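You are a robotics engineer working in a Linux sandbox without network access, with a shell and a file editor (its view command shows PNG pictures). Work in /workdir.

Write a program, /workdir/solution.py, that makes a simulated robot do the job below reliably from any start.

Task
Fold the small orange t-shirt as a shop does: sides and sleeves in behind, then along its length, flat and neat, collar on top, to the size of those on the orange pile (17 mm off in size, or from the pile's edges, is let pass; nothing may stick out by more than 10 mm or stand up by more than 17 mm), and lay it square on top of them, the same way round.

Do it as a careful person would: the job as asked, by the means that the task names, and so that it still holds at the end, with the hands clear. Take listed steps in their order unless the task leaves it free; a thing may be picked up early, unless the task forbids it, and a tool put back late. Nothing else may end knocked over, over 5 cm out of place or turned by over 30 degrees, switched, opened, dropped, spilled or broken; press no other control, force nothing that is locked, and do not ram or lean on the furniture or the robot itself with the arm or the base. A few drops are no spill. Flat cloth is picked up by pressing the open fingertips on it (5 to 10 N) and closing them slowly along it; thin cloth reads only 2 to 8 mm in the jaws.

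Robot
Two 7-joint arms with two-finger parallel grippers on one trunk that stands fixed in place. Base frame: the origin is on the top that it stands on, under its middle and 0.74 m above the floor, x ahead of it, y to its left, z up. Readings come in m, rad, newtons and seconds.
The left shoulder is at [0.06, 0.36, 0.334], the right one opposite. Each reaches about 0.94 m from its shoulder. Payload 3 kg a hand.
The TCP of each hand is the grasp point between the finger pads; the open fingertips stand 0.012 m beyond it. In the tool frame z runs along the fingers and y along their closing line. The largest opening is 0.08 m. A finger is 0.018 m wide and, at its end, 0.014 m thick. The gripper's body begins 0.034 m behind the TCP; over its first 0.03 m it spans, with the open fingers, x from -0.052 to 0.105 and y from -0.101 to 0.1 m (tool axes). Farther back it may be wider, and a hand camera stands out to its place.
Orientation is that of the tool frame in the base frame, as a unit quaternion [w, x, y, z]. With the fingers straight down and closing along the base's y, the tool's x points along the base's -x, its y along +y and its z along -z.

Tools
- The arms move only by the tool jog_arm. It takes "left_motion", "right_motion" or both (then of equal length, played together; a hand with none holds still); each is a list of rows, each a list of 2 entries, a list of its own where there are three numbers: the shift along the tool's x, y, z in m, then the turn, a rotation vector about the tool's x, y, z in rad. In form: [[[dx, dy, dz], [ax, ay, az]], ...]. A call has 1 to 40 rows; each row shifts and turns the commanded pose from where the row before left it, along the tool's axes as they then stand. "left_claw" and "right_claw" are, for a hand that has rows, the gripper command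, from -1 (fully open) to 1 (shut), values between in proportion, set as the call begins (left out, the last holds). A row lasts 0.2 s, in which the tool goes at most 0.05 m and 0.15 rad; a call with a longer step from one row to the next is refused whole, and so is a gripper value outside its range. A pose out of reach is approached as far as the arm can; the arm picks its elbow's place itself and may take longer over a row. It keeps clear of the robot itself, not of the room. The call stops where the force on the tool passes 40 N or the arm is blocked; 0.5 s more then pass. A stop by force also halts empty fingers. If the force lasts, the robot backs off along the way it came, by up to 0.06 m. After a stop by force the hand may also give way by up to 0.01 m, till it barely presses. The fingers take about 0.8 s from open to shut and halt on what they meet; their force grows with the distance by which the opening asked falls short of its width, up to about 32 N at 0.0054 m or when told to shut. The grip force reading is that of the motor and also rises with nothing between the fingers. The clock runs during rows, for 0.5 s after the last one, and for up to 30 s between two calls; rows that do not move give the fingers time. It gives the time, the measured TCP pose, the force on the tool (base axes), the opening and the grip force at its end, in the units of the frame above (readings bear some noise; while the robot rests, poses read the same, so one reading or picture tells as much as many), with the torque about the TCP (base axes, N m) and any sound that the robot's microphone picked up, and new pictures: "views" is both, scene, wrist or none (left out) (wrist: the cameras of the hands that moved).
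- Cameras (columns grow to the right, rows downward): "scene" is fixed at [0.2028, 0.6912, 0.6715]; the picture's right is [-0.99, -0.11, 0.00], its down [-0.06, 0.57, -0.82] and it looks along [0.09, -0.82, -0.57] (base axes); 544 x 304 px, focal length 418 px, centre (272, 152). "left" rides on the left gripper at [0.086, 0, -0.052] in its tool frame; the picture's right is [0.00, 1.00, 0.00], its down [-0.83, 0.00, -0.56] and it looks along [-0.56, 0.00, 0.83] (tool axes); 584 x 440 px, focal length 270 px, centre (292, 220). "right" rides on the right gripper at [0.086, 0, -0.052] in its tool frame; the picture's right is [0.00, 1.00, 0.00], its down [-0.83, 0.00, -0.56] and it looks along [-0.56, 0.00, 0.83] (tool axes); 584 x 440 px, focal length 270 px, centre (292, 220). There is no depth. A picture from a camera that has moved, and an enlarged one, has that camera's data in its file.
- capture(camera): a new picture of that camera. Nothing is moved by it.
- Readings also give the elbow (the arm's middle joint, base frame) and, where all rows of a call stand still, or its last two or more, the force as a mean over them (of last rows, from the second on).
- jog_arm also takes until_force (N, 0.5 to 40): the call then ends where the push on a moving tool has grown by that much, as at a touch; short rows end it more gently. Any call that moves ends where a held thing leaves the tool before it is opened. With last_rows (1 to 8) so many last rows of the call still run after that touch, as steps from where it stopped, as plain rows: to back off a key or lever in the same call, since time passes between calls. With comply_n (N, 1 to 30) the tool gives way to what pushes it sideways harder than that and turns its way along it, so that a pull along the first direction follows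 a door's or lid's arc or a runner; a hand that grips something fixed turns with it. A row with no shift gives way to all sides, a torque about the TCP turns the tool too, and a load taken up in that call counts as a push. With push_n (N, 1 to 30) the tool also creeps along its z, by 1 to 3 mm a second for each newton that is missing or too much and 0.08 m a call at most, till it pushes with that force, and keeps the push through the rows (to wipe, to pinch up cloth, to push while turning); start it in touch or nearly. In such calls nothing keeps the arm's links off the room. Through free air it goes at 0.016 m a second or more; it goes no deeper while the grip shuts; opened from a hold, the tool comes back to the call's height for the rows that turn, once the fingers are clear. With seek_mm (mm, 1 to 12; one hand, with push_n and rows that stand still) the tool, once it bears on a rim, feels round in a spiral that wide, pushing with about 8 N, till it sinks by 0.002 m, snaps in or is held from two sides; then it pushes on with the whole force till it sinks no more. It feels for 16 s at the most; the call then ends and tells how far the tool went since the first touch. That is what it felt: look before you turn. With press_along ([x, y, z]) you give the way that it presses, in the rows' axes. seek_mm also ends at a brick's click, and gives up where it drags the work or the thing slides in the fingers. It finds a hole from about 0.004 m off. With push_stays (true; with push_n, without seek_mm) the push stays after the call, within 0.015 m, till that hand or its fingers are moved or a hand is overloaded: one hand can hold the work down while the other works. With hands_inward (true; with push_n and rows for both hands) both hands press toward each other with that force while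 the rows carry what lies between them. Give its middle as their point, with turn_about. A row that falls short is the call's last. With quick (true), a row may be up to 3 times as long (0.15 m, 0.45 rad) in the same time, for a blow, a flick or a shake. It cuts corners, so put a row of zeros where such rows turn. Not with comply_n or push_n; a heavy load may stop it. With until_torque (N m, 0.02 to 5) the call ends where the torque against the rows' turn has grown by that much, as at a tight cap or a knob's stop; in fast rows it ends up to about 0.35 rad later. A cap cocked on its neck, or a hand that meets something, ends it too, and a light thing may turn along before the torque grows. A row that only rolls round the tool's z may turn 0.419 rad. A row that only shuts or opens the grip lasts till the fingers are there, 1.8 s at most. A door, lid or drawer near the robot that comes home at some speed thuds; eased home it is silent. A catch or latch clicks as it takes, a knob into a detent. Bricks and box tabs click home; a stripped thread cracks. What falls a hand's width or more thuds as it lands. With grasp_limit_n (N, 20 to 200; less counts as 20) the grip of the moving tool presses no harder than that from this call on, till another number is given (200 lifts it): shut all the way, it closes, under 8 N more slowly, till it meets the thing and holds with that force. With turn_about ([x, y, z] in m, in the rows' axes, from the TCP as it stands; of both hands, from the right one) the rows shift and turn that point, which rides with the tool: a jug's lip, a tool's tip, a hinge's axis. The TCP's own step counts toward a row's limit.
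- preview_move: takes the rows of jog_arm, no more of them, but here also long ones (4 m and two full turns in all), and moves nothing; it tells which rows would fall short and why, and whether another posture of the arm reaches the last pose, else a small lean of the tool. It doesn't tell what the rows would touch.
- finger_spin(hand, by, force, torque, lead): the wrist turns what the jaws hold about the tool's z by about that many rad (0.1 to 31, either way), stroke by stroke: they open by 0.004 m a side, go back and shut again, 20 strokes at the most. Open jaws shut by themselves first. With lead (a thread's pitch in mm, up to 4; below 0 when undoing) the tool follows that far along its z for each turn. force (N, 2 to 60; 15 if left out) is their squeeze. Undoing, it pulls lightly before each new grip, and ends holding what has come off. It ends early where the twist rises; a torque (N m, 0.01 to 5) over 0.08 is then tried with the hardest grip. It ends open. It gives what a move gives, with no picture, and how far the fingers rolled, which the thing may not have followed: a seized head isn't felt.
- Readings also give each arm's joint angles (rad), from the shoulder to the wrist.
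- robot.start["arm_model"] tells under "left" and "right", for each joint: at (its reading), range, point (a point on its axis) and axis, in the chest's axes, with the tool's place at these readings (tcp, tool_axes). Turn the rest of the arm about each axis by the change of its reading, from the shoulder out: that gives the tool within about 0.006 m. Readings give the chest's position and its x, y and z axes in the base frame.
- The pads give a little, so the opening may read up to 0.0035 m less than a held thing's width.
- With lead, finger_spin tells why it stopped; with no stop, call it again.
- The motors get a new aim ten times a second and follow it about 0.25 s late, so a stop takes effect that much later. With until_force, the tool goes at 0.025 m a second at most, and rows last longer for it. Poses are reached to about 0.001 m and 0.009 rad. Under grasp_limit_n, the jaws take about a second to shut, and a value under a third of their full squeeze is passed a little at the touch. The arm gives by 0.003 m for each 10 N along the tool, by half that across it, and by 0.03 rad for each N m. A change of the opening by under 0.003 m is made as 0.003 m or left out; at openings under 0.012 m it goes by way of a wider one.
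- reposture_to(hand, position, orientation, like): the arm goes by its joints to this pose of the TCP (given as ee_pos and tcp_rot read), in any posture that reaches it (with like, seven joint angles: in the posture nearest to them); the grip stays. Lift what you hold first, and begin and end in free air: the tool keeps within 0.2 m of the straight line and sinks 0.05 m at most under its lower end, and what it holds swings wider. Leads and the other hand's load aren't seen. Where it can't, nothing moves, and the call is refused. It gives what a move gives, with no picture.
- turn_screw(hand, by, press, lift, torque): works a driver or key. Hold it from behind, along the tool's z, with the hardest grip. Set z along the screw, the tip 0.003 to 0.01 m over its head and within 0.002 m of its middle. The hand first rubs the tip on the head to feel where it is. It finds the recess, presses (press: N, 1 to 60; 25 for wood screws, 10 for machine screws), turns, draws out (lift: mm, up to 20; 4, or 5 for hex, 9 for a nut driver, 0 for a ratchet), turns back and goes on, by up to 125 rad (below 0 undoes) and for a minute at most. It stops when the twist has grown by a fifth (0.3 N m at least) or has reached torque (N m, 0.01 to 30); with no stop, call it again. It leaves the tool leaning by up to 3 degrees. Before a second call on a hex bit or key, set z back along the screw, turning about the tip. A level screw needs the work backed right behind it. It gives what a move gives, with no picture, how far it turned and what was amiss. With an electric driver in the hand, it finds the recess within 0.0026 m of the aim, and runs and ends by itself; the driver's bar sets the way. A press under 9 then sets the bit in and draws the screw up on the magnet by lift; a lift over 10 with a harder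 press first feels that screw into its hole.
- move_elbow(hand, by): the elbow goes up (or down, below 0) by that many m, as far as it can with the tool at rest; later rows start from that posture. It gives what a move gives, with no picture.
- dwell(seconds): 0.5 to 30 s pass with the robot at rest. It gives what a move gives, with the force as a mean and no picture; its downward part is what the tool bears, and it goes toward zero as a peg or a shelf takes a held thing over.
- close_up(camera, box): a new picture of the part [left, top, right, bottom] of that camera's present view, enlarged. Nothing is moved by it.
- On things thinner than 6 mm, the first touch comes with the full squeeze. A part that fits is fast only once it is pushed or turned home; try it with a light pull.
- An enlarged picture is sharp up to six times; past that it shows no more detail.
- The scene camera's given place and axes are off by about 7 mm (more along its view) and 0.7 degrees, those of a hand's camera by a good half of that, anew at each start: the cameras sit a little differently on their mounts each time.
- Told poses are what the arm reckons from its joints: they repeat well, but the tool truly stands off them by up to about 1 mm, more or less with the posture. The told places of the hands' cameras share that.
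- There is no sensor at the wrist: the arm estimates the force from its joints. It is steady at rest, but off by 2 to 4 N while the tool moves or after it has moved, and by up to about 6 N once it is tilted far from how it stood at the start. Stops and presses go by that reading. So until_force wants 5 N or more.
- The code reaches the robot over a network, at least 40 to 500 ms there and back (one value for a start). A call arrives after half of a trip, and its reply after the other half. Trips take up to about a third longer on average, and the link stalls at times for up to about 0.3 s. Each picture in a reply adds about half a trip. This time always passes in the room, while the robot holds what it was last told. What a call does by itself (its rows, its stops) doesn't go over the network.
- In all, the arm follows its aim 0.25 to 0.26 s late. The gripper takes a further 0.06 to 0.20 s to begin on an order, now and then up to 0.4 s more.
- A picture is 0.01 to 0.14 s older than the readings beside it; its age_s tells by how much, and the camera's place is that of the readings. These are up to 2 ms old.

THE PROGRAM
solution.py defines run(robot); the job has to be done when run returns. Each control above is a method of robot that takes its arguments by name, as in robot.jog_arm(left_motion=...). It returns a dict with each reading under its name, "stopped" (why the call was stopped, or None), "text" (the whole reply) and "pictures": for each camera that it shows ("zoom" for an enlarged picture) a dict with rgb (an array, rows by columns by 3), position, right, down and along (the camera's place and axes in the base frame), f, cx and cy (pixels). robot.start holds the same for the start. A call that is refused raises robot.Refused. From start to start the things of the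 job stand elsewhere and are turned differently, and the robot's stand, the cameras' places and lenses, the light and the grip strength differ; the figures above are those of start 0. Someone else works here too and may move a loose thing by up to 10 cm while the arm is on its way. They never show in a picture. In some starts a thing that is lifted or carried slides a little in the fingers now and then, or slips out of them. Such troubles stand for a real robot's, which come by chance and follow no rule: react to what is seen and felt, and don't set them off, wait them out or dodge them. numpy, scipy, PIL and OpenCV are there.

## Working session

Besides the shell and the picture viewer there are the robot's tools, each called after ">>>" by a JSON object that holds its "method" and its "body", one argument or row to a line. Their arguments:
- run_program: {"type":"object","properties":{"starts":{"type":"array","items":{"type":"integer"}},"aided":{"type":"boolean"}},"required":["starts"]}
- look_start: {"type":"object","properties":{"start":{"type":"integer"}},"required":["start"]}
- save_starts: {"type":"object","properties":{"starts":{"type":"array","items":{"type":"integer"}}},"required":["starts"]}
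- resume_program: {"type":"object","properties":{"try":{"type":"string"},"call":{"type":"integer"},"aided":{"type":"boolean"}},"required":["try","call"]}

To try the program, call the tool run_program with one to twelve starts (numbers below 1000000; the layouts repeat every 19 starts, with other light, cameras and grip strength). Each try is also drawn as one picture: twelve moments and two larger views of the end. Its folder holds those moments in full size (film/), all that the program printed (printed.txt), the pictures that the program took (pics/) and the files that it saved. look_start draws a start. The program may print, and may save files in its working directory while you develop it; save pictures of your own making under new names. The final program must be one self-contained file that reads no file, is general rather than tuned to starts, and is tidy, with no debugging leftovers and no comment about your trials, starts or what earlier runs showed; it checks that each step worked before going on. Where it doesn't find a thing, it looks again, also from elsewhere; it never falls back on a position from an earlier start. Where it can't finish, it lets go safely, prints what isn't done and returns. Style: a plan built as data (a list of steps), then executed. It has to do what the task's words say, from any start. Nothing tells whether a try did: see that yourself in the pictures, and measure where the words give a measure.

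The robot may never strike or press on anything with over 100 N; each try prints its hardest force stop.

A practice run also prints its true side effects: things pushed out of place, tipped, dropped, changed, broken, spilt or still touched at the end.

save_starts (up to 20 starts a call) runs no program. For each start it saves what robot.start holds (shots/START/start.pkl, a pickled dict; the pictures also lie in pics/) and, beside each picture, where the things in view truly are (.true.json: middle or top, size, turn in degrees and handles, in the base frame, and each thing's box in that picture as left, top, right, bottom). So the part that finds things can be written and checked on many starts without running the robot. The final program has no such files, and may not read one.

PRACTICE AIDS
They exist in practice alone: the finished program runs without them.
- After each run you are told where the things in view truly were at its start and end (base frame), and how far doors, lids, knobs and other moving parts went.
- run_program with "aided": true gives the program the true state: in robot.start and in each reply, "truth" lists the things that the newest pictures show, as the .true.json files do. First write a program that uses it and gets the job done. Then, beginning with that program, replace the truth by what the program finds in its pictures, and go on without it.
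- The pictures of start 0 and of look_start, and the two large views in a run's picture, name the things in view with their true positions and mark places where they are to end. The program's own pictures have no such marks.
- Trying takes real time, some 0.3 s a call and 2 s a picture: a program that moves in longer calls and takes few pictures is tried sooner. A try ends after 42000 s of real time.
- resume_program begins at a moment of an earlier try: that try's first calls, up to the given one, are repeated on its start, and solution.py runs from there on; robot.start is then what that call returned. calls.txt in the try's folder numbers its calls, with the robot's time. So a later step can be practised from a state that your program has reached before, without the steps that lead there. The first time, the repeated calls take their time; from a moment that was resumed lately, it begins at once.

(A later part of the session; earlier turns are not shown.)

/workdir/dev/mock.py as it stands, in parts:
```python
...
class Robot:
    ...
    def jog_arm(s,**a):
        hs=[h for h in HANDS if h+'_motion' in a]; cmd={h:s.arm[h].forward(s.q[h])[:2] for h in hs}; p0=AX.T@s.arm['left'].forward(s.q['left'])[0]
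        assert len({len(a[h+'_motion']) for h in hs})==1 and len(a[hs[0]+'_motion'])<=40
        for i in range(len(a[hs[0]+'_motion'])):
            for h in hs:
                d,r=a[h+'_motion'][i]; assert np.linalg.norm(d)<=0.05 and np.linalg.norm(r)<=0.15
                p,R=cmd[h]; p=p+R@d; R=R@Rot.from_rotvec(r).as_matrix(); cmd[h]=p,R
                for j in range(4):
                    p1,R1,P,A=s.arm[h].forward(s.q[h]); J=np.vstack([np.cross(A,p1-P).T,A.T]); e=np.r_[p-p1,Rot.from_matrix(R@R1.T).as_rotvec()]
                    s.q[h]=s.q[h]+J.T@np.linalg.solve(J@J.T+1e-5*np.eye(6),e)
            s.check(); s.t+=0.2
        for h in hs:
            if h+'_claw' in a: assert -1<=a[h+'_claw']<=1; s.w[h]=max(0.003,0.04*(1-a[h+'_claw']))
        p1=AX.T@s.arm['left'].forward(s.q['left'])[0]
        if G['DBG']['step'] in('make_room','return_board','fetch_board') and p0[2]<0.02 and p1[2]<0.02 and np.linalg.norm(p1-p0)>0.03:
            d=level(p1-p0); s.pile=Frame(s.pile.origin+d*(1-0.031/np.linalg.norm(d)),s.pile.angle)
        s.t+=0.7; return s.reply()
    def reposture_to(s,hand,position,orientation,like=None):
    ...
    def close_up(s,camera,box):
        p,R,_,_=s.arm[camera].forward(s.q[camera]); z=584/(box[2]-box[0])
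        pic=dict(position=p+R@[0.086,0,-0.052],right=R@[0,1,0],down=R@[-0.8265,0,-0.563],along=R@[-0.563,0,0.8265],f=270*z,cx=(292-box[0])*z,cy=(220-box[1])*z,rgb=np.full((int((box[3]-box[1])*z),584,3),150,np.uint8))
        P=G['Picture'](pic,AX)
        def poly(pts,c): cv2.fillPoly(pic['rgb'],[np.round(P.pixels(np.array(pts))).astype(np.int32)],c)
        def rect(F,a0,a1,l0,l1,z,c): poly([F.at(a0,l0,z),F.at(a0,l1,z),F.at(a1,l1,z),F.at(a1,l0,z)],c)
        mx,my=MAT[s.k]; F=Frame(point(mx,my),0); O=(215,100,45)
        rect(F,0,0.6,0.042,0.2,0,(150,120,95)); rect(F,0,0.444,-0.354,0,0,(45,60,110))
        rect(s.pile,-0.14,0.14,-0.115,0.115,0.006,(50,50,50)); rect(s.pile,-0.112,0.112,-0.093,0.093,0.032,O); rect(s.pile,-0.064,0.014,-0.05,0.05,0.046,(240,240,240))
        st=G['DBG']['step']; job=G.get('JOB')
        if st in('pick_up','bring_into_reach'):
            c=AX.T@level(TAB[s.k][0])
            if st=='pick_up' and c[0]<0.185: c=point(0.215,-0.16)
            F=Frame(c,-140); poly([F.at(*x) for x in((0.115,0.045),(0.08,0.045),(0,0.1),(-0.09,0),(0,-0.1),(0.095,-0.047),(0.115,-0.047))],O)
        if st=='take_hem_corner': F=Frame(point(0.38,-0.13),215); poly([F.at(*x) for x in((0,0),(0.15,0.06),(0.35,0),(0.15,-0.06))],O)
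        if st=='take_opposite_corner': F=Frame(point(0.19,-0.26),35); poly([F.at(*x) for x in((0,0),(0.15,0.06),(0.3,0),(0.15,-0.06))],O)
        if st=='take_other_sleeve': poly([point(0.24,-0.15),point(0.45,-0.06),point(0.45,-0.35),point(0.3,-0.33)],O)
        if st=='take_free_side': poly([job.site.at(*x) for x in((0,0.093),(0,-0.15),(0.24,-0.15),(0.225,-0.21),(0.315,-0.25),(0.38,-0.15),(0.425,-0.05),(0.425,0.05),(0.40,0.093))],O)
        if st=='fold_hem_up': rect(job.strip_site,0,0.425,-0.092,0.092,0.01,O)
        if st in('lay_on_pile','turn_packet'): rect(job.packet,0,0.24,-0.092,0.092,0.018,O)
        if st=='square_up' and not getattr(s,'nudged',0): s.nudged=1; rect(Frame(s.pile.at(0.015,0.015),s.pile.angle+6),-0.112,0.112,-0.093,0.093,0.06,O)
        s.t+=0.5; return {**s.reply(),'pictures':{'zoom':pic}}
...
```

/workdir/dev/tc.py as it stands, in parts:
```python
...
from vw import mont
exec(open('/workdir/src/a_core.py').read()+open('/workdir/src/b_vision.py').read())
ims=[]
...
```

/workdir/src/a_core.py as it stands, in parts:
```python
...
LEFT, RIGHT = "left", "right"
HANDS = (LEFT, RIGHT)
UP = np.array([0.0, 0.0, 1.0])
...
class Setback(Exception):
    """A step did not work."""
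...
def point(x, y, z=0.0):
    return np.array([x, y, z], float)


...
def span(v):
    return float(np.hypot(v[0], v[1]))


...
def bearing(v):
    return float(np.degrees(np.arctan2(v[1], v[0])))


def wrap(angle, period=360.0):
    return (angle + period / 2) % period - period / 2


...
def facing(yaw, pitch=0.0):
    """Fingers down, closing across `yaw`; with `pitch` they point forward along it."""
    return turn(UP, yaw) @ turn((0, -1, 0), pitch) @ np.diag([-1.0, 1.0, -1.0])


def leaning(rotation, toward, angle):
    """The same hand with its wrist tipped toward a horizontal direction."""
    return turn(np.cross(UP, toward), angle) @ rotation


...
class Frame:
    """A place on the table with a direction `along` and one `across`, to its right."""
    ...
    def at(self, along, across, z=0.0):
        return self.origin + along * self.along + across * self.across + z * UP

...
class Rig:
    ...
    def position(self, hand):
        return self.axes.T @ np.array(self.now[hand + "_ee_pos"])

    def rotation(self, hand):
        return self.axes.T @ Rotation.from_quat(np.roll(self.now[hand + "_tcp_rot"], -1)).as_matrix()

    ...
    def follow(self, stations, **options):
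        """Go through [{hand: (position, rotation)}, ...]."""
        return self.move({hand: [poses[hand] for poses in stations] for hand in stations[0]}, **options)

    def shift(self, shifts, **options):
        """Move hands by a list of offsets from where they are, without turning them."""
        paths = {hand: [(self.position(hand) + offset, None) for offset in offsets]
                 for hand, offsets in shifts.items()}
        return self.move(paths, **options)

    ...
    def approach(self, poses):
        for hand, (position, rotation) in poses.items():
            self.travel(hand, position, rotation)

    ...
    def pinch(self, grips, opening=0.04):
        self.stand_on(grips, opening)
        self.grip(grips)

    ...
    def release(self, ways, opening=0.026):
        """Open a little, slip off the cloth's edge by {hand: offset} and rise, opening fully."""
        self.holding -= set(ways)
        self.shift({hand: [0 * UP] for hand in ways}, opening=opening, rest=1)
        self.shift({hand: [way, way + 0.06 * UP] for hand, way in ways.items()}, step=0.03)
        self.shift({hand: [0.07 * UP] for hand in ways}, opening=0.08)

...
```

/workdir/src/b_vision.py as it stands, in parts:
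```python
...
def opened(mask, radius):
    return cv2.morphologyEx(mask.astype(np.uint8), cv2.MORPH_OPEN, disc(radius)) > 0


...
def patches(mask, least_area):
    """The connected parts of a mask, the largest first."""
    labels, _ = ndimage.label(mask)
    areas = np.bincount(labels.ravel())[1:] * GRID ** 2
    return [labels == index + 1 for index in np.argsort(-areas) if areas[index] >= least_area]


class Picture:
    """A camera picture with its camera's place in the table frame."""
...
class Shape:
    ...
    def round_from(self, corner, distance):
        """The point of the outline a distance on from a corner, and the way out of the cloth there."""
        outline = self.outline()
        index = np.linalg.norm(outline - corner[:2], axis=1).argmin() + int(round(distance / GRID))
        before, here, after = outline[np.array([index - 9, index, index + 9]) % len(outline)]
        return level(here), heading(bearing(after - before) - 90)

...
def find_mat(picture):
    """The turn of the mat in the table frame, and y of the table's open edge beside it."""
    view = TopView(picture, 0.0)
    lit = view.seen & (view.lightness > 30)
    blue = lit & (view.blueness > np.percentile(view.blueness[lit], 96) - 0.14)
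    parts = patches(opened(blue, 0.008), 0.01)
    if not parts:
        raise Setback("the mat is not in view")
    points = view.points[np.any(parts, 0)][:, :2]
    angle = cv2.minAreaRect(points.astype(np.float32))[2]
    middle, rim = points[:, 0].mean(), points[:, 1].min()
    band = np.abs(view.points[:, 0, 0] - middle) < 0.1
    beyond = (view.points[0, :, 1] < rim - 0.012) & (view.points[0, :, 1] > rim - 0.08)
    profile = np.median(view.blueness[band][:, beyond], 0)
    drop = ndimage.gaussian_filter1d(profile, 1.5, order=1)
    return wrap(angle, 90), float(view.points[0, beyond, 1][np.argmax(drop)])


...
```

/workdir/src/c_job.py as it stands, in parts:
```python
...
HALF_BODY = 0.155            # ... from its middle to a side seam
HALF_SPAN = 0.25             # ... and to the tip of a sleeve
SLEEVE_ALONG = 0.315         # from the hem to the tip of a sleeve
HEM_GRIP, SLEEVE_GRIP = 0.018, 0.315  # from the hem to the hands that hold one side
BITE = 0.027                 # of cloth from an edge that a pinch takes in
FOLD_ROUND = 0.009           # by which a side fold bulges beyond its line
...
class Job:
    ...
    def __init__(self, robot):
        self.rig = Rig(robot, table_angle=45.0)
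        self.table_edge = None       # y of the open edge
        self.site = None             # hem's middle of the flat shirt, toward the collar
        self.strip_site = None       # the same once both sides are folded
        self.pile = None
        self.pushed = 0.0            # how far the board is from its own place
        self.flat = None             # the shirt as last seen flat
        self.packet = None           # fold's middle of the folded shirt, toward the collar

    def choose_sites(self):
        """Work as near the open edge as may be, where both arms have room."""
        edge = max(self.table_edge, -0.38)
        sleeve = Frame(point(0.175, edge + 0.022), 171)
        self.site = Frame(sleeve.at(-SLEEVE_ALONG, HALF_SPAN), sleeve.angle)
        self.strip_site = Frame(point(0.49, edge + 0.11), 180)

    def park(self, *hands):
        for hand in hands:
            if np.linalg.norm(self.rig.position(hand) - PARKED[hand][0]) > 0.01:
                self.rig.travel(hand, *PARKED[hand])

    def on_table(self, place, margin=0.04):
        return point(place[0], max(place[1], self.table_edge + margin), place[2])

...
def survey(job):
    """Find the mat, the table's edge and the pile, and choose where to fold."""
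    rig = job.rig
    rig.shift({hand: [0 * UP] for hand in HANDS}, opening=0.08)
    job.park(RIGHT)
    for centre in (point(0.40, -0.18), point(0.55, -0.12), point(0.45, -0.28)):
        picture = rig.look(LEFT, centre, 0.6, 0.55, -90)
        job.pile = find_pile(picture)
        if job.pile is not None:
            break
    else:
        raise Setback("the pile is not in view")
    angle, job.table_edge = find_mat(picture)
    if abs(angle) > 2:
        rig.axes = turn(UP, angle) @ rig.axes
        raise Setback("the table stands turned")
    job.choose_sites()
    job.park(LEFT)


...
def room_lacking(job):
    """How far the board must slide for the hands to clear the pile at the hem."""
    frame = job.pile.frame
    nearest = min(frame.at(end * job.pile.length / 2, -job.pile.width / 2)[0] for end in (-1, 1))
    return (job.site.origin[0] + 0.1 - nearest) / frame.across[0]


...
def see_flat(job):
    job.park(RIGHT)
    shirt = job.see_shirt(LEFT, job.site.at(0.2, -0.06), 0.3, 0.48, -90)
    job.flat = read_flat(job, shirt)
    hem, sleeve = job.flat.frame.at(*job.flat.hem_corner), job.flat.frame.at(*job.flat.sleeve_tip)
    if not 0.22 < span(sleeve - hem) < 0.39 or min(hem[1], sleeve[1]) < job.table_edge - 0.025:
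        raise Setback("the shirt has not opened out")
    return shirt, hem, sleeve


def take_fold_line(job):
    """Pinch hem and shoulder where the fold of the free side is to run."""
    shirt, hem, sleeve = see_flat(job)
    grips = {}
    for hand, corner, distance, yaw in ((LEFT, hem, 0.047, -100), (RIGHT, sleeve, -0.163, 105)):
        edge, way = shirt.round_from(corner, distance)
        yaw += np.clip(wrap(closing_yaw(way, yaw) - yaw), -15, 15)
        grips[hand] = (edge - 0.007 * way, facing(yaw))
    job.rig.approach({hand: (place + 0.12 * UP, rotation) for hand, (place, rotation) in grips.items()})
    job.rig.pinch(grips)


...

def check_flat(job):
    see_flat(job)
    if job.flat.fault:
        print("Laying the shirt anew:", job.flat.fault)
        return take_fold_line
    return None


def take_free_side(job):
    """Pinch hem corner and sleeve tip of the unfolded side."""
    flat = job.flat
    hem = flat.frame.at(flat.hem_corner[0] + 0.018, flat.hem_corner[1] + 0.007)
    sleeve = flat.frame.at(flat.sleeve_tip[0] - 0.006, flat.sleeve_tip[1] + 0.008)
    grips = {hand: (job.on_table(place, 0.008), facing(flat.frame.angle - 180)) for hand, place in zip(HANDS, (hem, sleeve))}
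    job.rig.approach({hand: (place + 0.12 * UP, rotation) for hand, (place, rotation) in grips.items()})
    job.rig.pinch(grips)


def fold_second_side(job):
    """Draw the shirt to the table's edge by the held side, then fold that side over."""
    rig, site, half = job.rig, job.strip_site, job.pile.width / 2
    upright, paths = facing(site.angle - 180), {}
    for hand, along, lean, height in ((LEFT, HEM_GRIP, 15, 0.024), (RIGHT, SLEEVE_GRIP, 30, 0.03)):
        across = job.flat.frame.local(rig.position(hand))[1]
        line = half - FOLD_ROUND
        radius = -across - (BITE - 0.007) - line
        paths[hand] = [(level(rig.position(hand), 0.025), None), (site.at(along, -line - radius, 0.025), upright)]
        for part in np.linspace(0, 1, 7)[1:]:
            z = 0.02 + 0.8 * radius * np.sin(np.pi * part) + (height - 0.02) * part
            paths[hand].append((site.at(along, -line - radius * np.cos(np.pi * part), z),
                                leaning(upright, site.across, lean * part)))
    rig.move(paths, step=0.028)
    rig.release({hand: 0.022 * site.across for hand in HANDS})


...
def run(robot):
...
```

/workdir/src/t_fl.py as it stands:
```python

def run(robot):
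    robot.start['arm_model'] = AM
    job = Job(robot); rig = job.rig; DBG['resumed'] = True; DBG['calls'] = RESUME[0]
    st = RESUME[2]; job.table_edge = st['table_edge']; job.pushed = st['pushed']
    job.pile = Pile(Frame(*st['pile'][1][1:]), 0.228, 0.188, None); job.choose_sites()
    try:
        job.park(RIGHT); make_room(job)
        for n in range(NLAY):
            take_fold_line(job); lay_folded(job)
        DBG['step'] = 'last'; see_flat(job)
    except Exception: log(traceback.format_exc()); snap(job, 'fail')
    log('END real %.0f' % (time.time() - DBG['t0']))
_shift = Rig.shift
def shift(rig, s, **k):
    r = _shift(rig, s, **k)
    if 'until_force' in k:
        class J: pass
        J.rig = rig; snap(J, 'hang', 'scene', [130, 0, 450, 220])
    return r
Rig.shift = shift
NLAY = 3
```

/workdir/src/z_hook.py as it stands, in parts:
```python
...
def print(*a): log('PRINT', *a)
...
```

View /tmp/v.png

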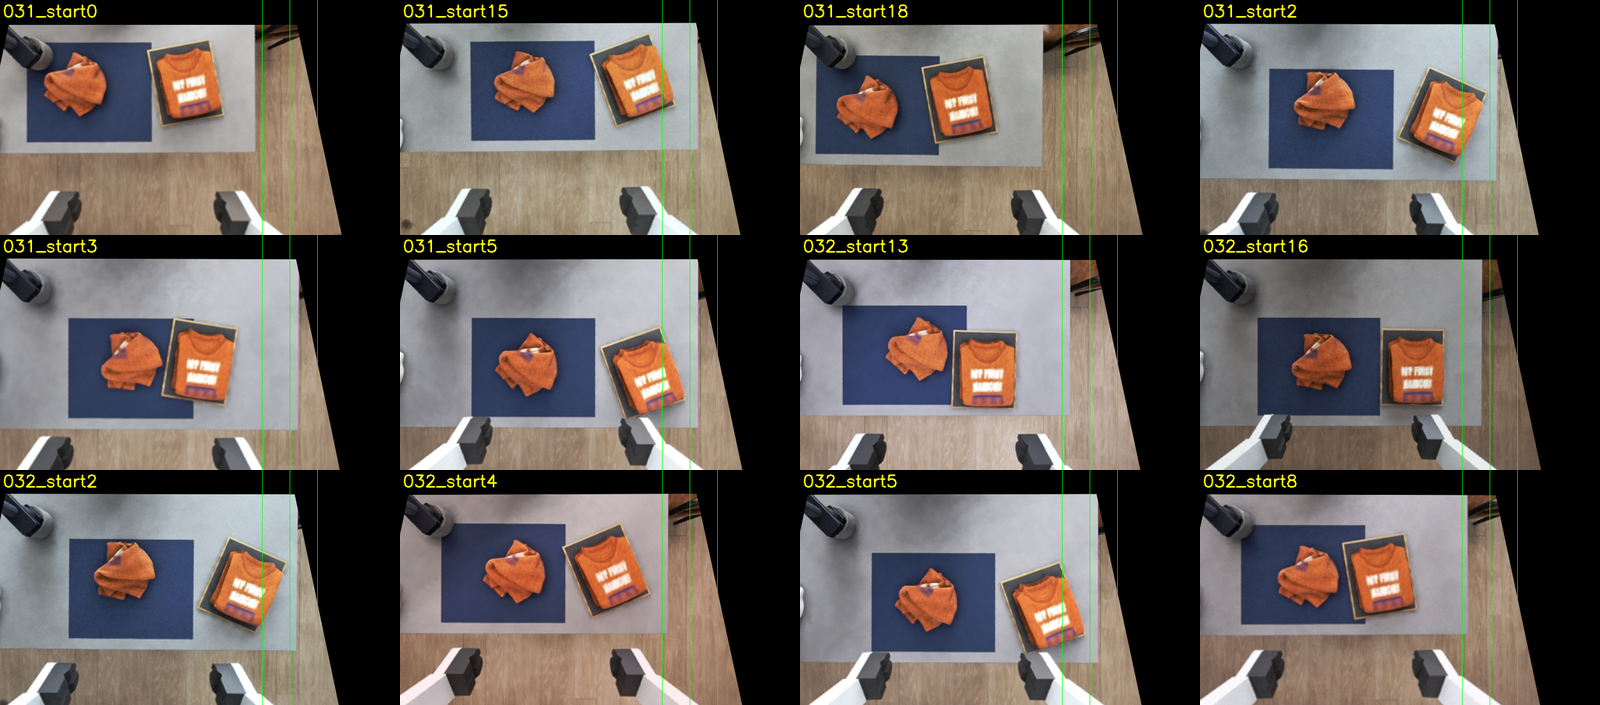

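```bash
cd /workdir; python3 - <<'E'
s=open('src/b_vision.py').read()
s=s.replace('''"""The turn of the mat in the table frame, and y of the table's open edge beside it."""''','''"""The turn of the mat in the table frame, y of the table's open edge beside it, and x of its end."""''')
s=s.replace('''    return wrap(angle, 90), float(view.points[0, beyond, 1][np.argmax(drop)])''','''    bare = patches(opened(view.seen & (np.abs(view.blueness - profile[-6:].mean()) < 0.07), 0.008), 0.01)
    if not bare:
        raise Setback("the table is not in view")
    end = np.percentile(view.points[bare[0]][:, 0], 99.7)
    return wrap(angle, 90), float(view.points[0, beyond, 1][np.argmax(drop)]), float(end)''')
open('src/b_vision.py','w').write(s)
s=open('src/c_job.py').read()
s=s.replace('angle, job.table_edge = find_mat(picture)','angle, job.table_edge, table_end = find_mat(picture)').replace('    job.choose_sites()\n','    job.choose_sites(table_end)\n')
a=s.index('    def choose_sites('); b=s.index('    def park(')
s=s[:a]+'''    def choose_sites(self, table_end):
        """Work as near the open edge as may be, where both arms have room, and leave room for the pile."""
        edge, self.clear_to = max(self.table_edge, -0.39), min(0.58, table_end - 0.18)
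        sleeve = Frame(point(self.clear_to - 0.405, edge + 0.022), 171)
        self.site = Frame(sleeve.at(-SLEEVE_ALONG, HALF_SPAN), sleeve.angle)
        self.strip_site = Frame(point(self.clear_to - 0.11, edge + 0.11), 180)

'''+s[b:]
s=s.replace('(job.site.origin[0] + 0.1 - nearest)','(job.clear_to - nearest)')
s=s.replace("        self.site = None             # hem's","        self.clear_to = None         # x up to which the table is needed\n        self.site = None             # hem's")
a=s.index('def take_fold_line(job):'); b=s.index('def check_flat(')
s=s[:a]+'''def pinch_side(job, other_place, other_yaw):
    """Pinch the free corner of the hem with the left hand, and another place of that side with the right."""
    flat = job.flat
    hem = flat.frame.at(flat.hem_corner[0] + HEM_GRIP, flat.hem_corner[1] + 0.007)
    grips = {LEFT: (job.on_table(hem, 0.008), facing(flat.frame.angle - 180)),
             RIGHT: (job.on_table(other_place, 0.008), facing(other_yaw))}
    job.rig.approach({hand: (place + 0.12 * UP, rotation) for hand, (place, rotation) in grips.items()})
    job.rig.pinch(grips)


def take_fold_line(job):
    """Take the free side by its hem and by the shoulder, where the fold is to run."""
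    shirt, sleeve = see_flat(job)
    edge, way = shirt.round_from(sleeve, -SHOULDER_IN)
    pinch_side(job, edge - 0.007 * way, 105 + np.clip(wrap(bearing(way) - 195), -15, 15))


def lay_folded(job):
    """Hang the shirt by that line, pull it taut and lay it on its other face, with the side on top."""
    rig, site, edge = job.rig, job.site, job.pile.width / 2
    gap, turns = min(span(rig.position(LEFT) - rig.position(RIGHT)), 0.335), {hand: rig.rotation(hand) for hand in HANDS}

    def station(hem, shoulder):
        """Each hand is given by its way left to the fold, its height and its lean."""
        return {hand: (site.at(along, edge - short, z), leaning(turns[hand], -site.across, lean))
                for hand, along, (short, z, lean) in ((LEFT, HEM_GRIP, hem), (RIGHT, HEM_GRIP + gap, shoulder))}

    def hanging(short, z, lean=0):
        return station((short - 0.015, z + 0.025, 0), (short, z, lean))

    rig.follow([hanging(0.2, 0.12), hanging(0.2, 0.3), hanging(0.3, 0.41), hanging(0.46, 0.41)], step=0.04)
    if not rig.shift({RIGHT: [(0.4 - gap) * site.along]}, step=0.005, until_force=5):
        raise Setback("the shirt did not come taut")
    gap = (rig.position(RIGHT) - rig.position(LEFT)) @ site.along - 0.012
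    sweep = [(0.46, 0.39), (0.39, 0.35), (0.27, 0.27, 8), (0.135, 0.16, 18), (0.055, 0.08, 22)]
    flap = HALF_BODY - BITE - edge + 2 * FOLD_ROUND
    fold = [((0.0, 0.075, 0), (0.015, 0.045, 22)), ((-0.005, 0.05, 0), (0.005, 0.032, 22)),
            ((0.015, 0.045, 3), (0.007, 0.03, 22)), ((flap - 0.01, 0.033, 6), (0.012, 0.028, 22)),
            ((flap, 0.024, 8), (0.014, 0.026, 22))]
    rig.follow([hanging(*row) for row in sweep] + [station(*row) for row in fold], step=0.03)
    rig.release({LEFT: -0.02 * site.across, RIGHT: 0.012 * site.along})


'''+s[b:]
s=s.replace('    return shirt, hem, sleeve\n','    return shirt, sleeve\n')
a=s.index('def take_free_side(job):'); b=s.index('def fold_second_side(')
s=s[:a]+'''def take_free_side(job):
    frame, (along, across) = job.flat.frame, job.flat.sleeve_tip
    pinch_side(job, frame.at(along - 0.006, across + 0.008), frame.angle - 180)


'''+s[b:]
s=s.replace('BITE = 0.027 ','SHOULDER_IN = 0.163          # from the tip of a sleeve to where the side fold meets the shoulder\nBITE = 0.027 ')
open('src/c_job.py','w').write(s)
E
sed -i 's/job.choose_sites()/job.choose_sites(0.77)/' src/t_fl.py
python3 - <<'E'
import sys,pickle,glob,numpy as np,cv2
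exec(open('/workdir/src/a_core.py').read()+open('/workdir/src/b_vision.py').read())
for f in sorted(glob.glob('/workdir/runs/0[23][12]_*/01_survey.pkl')):
    d=pickle.load(open(f,'rb')); print(f.split('/')[-2],np.round(find_mat(Picture(d['pic'],d['axes'])),3))
E
sed -i "s/if st=='take_free_side':/if st in('take_fold_line','check_flat'):/; s/s.t+=0.7; return s.reply()/s.t+=0.7; return s.reply('touch' if a.get('until_force')==5 else None)/" dev/mock.py; src/mk.sh z_hook.py; timeout 550 python3 dev/mock.py 0 18 2>&1 | cut -c1-200; X=t_fl.py python3 dev/res.py 022_start0 62
```

```text
022_start0 [ 0.    -0.356  0.774]
022_start15 [ 0.437 -0.348  0.926]
022_start18 [-0.585 -0.398  0.728]
022_start2 [-0.507 -0.452  0.924]
022_start3 [ 0.    -0.504  0.928]
022_start5 [ 0.    -0.498  0.928]
031_start0 [ 0.    -0.356  0.774]
031_start15 [ 0.516 -0.348  0.926]
031_start18 [-0.573 -0.398  0.728]
031_start2 [-0.567 -0.452  0.924]
031_start3 [ 0.    -0.504  0.928]
031_start5 [ 0.    -0.498  0.928]
032_start13 [ 0.    -0.454  0.826]
032_start16 [ 0.    -0.492  0.872]
032_start2 [-0.567 -0.452  0.924]
032_start4 [-0.285 -0.392  0.82 ]
032_start5 [ 0.    -0.498  0.928]
032_start8 [ 0.    -0.4    0.818]
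0 t=396
    ('lay_flat', 'arms') (-0.004, 59, [0.22, -0.04, 0.26], [1.63, -0.12, -0.37, 2.44, 0.33, 0.67, -0.29])
    ('lay_flat', 'rpole') (0.001, 59, [0.23, 0.04, 0.15], [1.7, 0.26, -0.26, 2.31, 1.07, 0.44, -0.13])
    ('lay_folded', 'rpole') (-0.062, 76, [0.12, 0.01, 0.03], [1.84, 0.45, -0.22, 2.42, 1.76, 0.29, -2.68])
    ('check_flat', 'rpole') (-0.037, 78, [0.12, 0.01, 0.16], [1.91, 0.02, -0.33, 2.64, 0.96, 0.28, -1.95])
    ('fold_hem_up', 'arms') (0.012, 96, [0.47, -0.3, 0.07], [0.68, 0.77, 0.03, 1.63, 0.49, 0.85, -2.0])
    ('turn_packet', 'arms') (0.013, 111, [0.12, -0.24, 0.04], [0.95, 0.22, -0.0, 2.89, 0.01, 0.04, 0.16])
    ('lay_on_pile', 'rlim') (-1.061, 137, [0.49, -0.02, 0.09], [3.92, -1.0, -2.57, 1.36, -0.96, 0.91, 0.72])
18 t=400
    ('lay_doubled', 'lpole') (0.018, 211, [0.47, -0.06, 0.12], [-1.02, -0.87, 1.52, 2.83, 1.22, 0.96, -0.02])
    ('take_other_sleeve', 'lpole') (0.018, 216, [0.47, -0.06, 0.12], [-1.02, -0.87, 1.52, 2.83, 1.22, 0.96, -0.02])
    ('lay_flat', 'lpole') (0.017, 224, [0.48, -0.13, 0.18], [-1.03, -0.9, 1.4, 2.64, 1.04, 1.11, 0.13])
    ('lay_flat', 'arms') (-0.01, 225, [0.22, -0.06, 0.25], [1.63, -0.1, -0.4, 2.48, 0.43, 0.62, -0.31])
    ('lay_folded', 'rpole') (-0.034, 242, [0.12, -0.03, 0.05], [1.82, 0.35, -0.26, 2.52, 1.7, 0.31, -2.69])
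    ('check_flat', 'rpole') (-0.007, 244, [0.12, -0.03, 0.16], [1.86, -0.05, -0.35, 2.71, 0.94, 0.28, -2.01])
    ('fold_hem_up', 'arms') (0.012, 262, [0.47, -0.34, 0.07], [0.62, 0.78, 0.03, 1.6, 0.47, 0.88, -2.04])
    ('turn_packet', 'arms') (0.013, 278, [0.12, -0.28, 0.04], [0.82, 0.22, 0.01, 2.9, -0.03, 0.0, 0.0])
    ('lay_on_pile', 'rlim') (-0.969, 303, [0.49, -0.07, 0.09], [3.83, -0.95, -2.56, 1.46, -0.98, 0.86, 0.7])
62 take_free_side
```

```bash
cd /workdir; ls; ls src dev runs | head -150; wc -l src/*.py
```

```text
dev
mont.py
pics
runs
shots
solution.py
src
start0
tr.py
dev:
am.py
base.py
e1.py
e10.py
e11.py
e12.py
e13.py
e14.py
e2.py
e3.py
e4.py
e5.py
e6.py
e7.py
e8.py
e9.py
fitq.py
kin.py
lay.py
lg.sh
mk.sh
mock.py
ov.py
pv.py
res.py
tab.py
tc.py
tv.py
tvis.py
v2.py
vw.py

runs:
002_start1
003_start4
004_start4
005_start0
005_start1
005_start10
005_start11
005_start12
005_start2
005_start3
005_start5
005_start6
005_start7
005_start8
005_start9
006_start7
007_start11
007_start2
007_start4
007_start5
007_start7
007_start9
008_start11
008_start2
008_start4
008_start5
008_start7
008_start9
009_start5
010_start13
010_start14
010_start15
010_start16
010_start17
010_start18
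011_start5
012_start2
013_start5
014_start5
015_start5
016_start5
017_start0
017_start12
017_start13
017_start18
017_start6
017_start8
018_start12
018_start13
018_start18
019_start5
020_start5
021_start2
022_start0
022_start15
022_start18
022_start2
022_start3
022_start5
023_start0
024_start0
025_start0
026_start0
027_start0
028_start0
029_start0
030_start0
031_start0
031_start15
031_start18
031_start2
031_start3
031_start5
032_start13
032_start16
032_start2
032_start4
032_start5
032_start8

src:
a_core.py
b_vision.py
c_job.py
mk.sh
t_batch.py
t_fl.py
t_hang.py
t_lay.py
t_reach.py
t_shake.py
t_stop.py
x1.py
x2.py
z_hook.py
  318 src/a_core.py
  241 src/b_vision.py
  547 src/c_job.py
    7 src/t_batch.py
   22 src/t_fl.py
   19 src/t_hang.py
   24 src/t_lay.py
   32 src/t_reach.py
   31 src/t_shake.py
    3 src/t_stop.py
   87 src/x1.py
  110 src/x2.py
   87 src/z_hook.py
 1528 total
```

```bash
cd /workdir; cat src/a_core.py
```

```text
"""Fold a t-shirt as a shop does and lay it on the pile of folded ones.

Positions are in the table frame: the base frame turned so that x runs along the working
mat, away from the robot, and y across it, away from the table's open edge. Lengths are in
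metres and angles in degrees. The job is the list PLAN at the end of the file.
"""
from collections import namedtuple

import cv2
import numpy as np
from scipy import ndimage
from scipy.spatial.transform import Rotation
from scipy.stats import theilslopes

LEFT, RIGHT = "left", "right"
HANDS = (LEFT, RIGHT)
UP = np.array([0.0, 0.0, 1.0])
STILL = [[0.0, 0.0, 0.0], [0.0, 0.0, 0.0]]


class Setback(Exception):
    """A step did not work."""


# ---------------------------------------------------------------- geometry

def point(x, y, z=0.0):
    return np.array([x, y, z], float)


def level(p, z=0.0):
    return point(p[0], p[1], z)


def span(v):
    return float(np.hypot(v[0], v[1]))


def heading(angle):
    return point(np.cos(np.radians(angle)), np.sin(np.radians(angle)))


def bearing(v):
    return float(np.degrees(np.arctan2(v[1], v[0])))


def wrap(angle, period=360.0):
    return (angle + period / 2) % period - period / 2


def turn(axis, angle):
    return Rotation.from_rotvec(np.radians(angle) * np.asarray(axis, float)).as_matrix()


def facing(yaw, pitch=0.0):
    """Fingers down, closing across `yaw`; with `pitch` they point forward along it."""
    return turn(UP, yaw) @ turn((0, -1, 0), pitch) @ np.diag([-1.0, 1.0, -1.0])


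def leaning(rotation, toward, angle):
    """The same hand with its wrist tipped toward a horizontal direction."""
    return turn(np.cross(UP, toward), angle) @ rotation


def yaw_of(rotation):
    return bearing(rotation[:, 1]) - 90.0


def closing_yaw(direction, near):
    """Of the two yaws that close the fingers along a direction, the one next to `near`."""
    return near + wrap(bearing(direction) - 90 - near, 180)


class Frame:
    """A place on the table with a direction `along` and one `across`, to its right."""

    def __init__(self, origin, angle):
        self.origin, self.angle = level(origin), angle
        self.along, self.across = heading(angle), heading(angle - 90)

    def at(self, along, across, z=0.0):
        return self.origin + along * self.along + across * self.across + z * UP

    def local(self, points):
        offset = np.asarray(points)[..., :2] - self.origin[:2]
        return offset @ self.along[:2], offset @ self.across[:2]

    def turned(self, angle):
        return Frame(self.origin, self.angle + angle)

    def toward(self, other, part):
        """A frame part of the way to another."""
        return Frame(self.origin + part * (other.origin - self.origin),
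                     self.angle + part * wrap(other.angle - self.angle))


def abreast(frame, along, z, half, leans, roll=0.0):
    """Both hands side by side, `half` off a frame's axis, closing along it, wrists leaning apart."""
    return {hand: (frame.at(along, side * half, z),
                   leaning(facing(frame.angle + 90 * side, lean), frame.along, roll))
            for hand, side, lean in zip(HANDS, (1, -1), leans)}


# ---------------------------------------------------------------- the arms

class Arm:
    """Kinematics of one arm in the base frame, to choose postures with the elbow up."""

    def __init__(self, model, chest):
        self.rest = np.array(model["at"])
        self.low, self.high = np.array(model["range"]).T
        self.points = np.array(model["point"]) + chest
        self.axes = np.array(model["axis"], float)
        self.axes /= np.linalg.norm(self.axes, axis=1)[:, None]
        self.tcp = np.array(model["tcp"]) + chest
        self.tool = Rotation.from_matrix(np.array(model["tool_axes"]).T).as_matrix()
        self.shoulder = self.points[0]

    def forward(self, joints):
        turns = Rotation.from_rotvec(self.axes * (joints - self.rest)[:, None]).as_matrix()
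        rotation, shift, points, axes = np.eye(3), np.zeros(3), [], []
        for step, pivot, axis in zip(turns, self.points, self.axes):
            points.append(rotation @ pivot + shift)
            axes.append(rotation @ axis)
            shift = shift + rotation @ (pivot - step @ pivot)
            rotation = rotation @ step
        return rotation @ self.tcp + shift, rotation @ self.tool, np.array(points), np.array(axes)

    def posture(self, position, rotation):
        """Joint angles for a pose with the upper arm untwisted, or None where it is out of reach."""
        azimuth = np.radians(bearing(position - self.shoulder))
        free = [0, 1, 3, 4, 5, 6]
        for wrist in (-0.8, -2.6, 1.0):
            joints = np.array([-azimuth, 0.2, 0.0, 2.2, 0.0, 0.6, wrist])
            for _ in range(60):
                tcp, tool, points, axes = self.forward(joints)
                error = np.r_[position - tcp, Rotation.from_matrix(rotation @ tool.T).as_rotvec()]
                if np.abs(error).max() < 5e-4:
                    return joints
                jacobian = np.vstack([np.cross(axes, tcp - points).T, axes.T])[:, free]
                step = jacobian.T @ np.linalg.solve(jacobian @ jacobian.T + 1e-5 * np.eye(6), error)
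                joints[free] += step * 0.4 / max(np.abs(step).max(), 0.4)
                joints = np.clip(joints, self.low + 0.04, self.high - 0.04)
        return None


class Rig:
    """The robot, commanded in the table frame."""

    FINGERTIP = 0.012                    # beyond the TCP
    WRIST = 0.207                        # behind the TCP
    WRIST_REACH = (0.325, 0.76)          # from the shoulder
    CAMERA = point(0.086, 0.0, -0.052)   # in the tool frame
    CAMERA_PITCH = -23.0                 # keeps the fingers out of the middle of a top view

    def __init__(self, robot, table_angle):
        self.robot, self.now = robot, dict(robot.start)
        self.axes = turn(UP, table_angle)
        self.holding = set()
        chest = np.array(self.now["chest position"])
        self.arms = {hand: Arm(self.now["arm_model"][hand], chest) for hand in HANDS}

    def call(self, tool, **arguments):
        try:
            reply = getattr(self.robot, tool)(**arguments)
        except self.robot.Refused as refusal:
            raise Setback(f"{tool} was refused: {refusal}") from refusal
        self.now.update(reply)
        return reply

    def position(self, hand):
        return self.axes.T @ np.array(self.now[hand + "_ee_pos"])

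    def rotation(self, hand):
        return self.axes.T @ Rotation.from_quat(np.roll(self.now[hand + "_tcp_rot"], -1)).as_matrix()

    def shoulder(self, hand):
        return self.axes.T @ self.arms[hand].shoulder

    def reaches(self, hand, position, rotation):
        reach = np.linalg.norm(position - self.WRIST * rotation[:, 2] - self.shoulder(hand))
        return self.WRIST_REACH[0] <= reach <= self.WRIST_REACH[1]

    def within_reach(self, hand, position, rotation, axis=None):
        """The rotation, tipped as little as needed (about an axis) to keep the wrist in the arm's range."""
        angles = range(-60, 40, 3) if axis is None else range(-36, 37, 3)
        if axis is None:
            axis = heading(bearing(position - self.shoulder(hand)) + 90)
        for angle in sorted(angles, key=abs):
            if self.reaches(hand, position, turn(axis, angle) @ rotation):
                return turn(axis, angle) @ rotation
        return rotation

    def rows(self, paths, step):
        """jog_arm rows that take the hands through their poses in time with each other."""
        legs = {}
        for hand, poses in paths.items():
            position, rotation = self.position(hand), self.rotation(hand)
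            legs[hand] = []
            for goal, aim in poses:
                aim = rotation if aim is None else self.within_reach(hand, goal, aim)
                twist = Rotation.from_matrix(rotation.T @ aim).as_rotvec()
                legs[hand].append((rotation, goal - position, twist))
                position, rotation = goal, aim
        rows = {hand: [] for hand in paths}
        for together in zip(*legs.values()):
            count = 1 + int(max(max(np.linalg.norm(shift) / step, np.linalg.norm(twist) / 0.14)
                                for _, shift, twist in together))
            for hand, (rotation, shift, twist) in zip(legs, together):
                for done in range(count):
                    tool = rotation @ Rotation.from_rotvec(twist * done / count).as_matrix()
                    rows[hand].append([(tool.T @ shift / count).tolist(), (twist / count).tolist()])
        return rows

    def move(self, paths, step=0.045, opening=None, rest=0, **touch):
        """Go through {hand: [(position, rotation or None), ...]}; True if ended by a touch."""
        rows = {hand: part + [STILL] * rest for hand, part in self.rows(paths, step).items()}
        claws = {} if opening is None else {hand + "_claw": 1 - opening / 0.04 for hand in paths}
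        for first in range(0, len(next(iter(rows.values()))), 40):
            motions = {hand + "_motion": part[first:first + 40] for hand, part in rows.items()}
            stopped = self.call("jog_arm", **motions, **claws, **touch)["stopped"]
            self.check_grips()
            if stopped and touch:
                return True
            if stopped:
                raise Setback(f"the arm was stopped: {stopped}")
        for hand, poses in paths.items():
            if not touch and np.linalg.norm(self.position(hand) - poses[-1][0]) > 0.03:
                raise Setback(f"the {hand} hand did not get to its place")
        return False

    def follow(self, stations, **options):
        """Go through [{hand: (position, rotation)}, ...]."""
        return self.move({hand: [poses[hand] for poses in stations] for hand in stations[0]}, **options)

    def shift(self, shifts, **options):
        """Move hands by a list of offsets from where they are, without turning them."""
        paths = {hand: [(self.position(hand) + offset, None) for offset in offsets]
                 for hand, offsets in shifts.items()}
        return self.move(paths, **options)

    def travel(self, hand, position, rotation):
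        """Take an empty hand through free air to a pose, with the elbow up if there is a way."""
        rotation = self.within_reach(hand, position, rotation)
        place, tool = self.axes @ position, self.axes @ rotation
        joints = self.arms[hand].posture(place, tool)
        orientation = np.roll(Rotation.from_matrix(tool).as_quat(), 1)
        like = {} if joints is None else {"like": joints.tolist()}
        try:
            reply = self.call("reposture_to", hand=hand, position=place.tolist(),
                              orientation=orientation.tolist(), **like)
        except Setback:
            self.move({hand: [(position, rotation)]})
            return
        if reply["stopped"]:
            raise Setback(f"the arm was stopped: {reply['stopped']}")

    def approach(self, poses):
        for hand, (position, rotation) in poses.items():
            self.travel(hand, position, rotation)

    def check_grips(self):
        lost = {hand for hand in self.holding if self.now[hand + "_grip_width"] < 0.0006}
        self.holding -= lost
        if lost:
            raise Setback(f"no cloth in the {' and '.join(sorted(lost))} hand")

    def press(self, hands, force, shut=False):
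        """Push the fingertips down on what is just below them."""
        claws = {hand + "_claw": 1 for hand in hands if shut}
        self.call("jog_arm", **{hand + "_motion": [STILL] * 2 for hand in hands}, **claws, push_n=force)

    def stand_on(self, grips, opening):
        """Press open fingertips on the cloth at {hand: (place, rotation)}, both equally low."""
        above = {}
        for hand, (place, rotation) in grips.items():
            rotation = self.within_reach(hand, place, rotation, axis=rotation[:, 1])
            if not self.reaches(hand, place, rotation):
                raise Setback(f"the {hand} hand can't get to the cloth")
            above[hand] = [(place + 0.07 * UP, rotation)]
        self.move(above, opening=opening)
        self.move({hand: [(place + 0.019 * UP, None)] for hand, (place, _) in grips.items()}, step=0.02)
        self.press(grips, 6)

    def grip(self, hands, force=6):
        self.press(hands, force, shut=True)
        self.holding |= set(hands)
        self.check_grips()

    def pinch(self, grips, opening=0.04):
        self.stand_on(grips, opening)
        self.grip(grips)

    def pinch_corner(self, hand, tip, way, yaw):
        """Pinch a corner that points along `way`; on thick cloth, tip the outer finger down."""
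        self.stand_on({hand: (tip - 0.007 * way, facing(closing_yaw(way, yaw)))}, 0.036)
        if self.position(hand)[2] > 0.018:
            place = self.position(hand) + 0.003 * way + 0.002 * UP
            self.move({hand: [(place, leaning(self.rotation(hand), way, 10))]})
            self.press([hand], 8)
        self.grip([hand], 8)

    def release(self, ways, opening=0.026):
        """Open a little, slip off the cloth's edge by {hand: offset} and rise, opening fully."""
        self.holding -= set(ways)
        self.shift({hand: [0 * UP] for hand in ways}, opening=opening, rest=1)
        self.shift({hand: [way, way + 0.06 * UP] for hand, way in ways.items()}, step=0.03)
        self.shift({hand: [0.07 * UP] for hand in ways}, opening=0.08)

    def look(self, hand, centre, half, height, yaw, slant=0.0):
        """A picture of `half` to either side of `centre`, from `height` and `slant` off the vertical."""
        rotation = facing(yaw, self.CAMERA_PITCH + slant)
        camera = level(centre, height) - height * np.tan(np.radians(slant)) * heading(yaw)
        self.travel(hand, camera - rotation @ self.CAMERA, rotation)
        wide = min(270 * half / height, 292)
        high = min(0.85 * wide, 168)
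        box = [int(292 - wide), int(168 - high), int(292 + wide), int(168 + high)]
        return Picture(self.call("close_up", camera=hand, box=box)["pictures"]["zoom"], self.axes)
```

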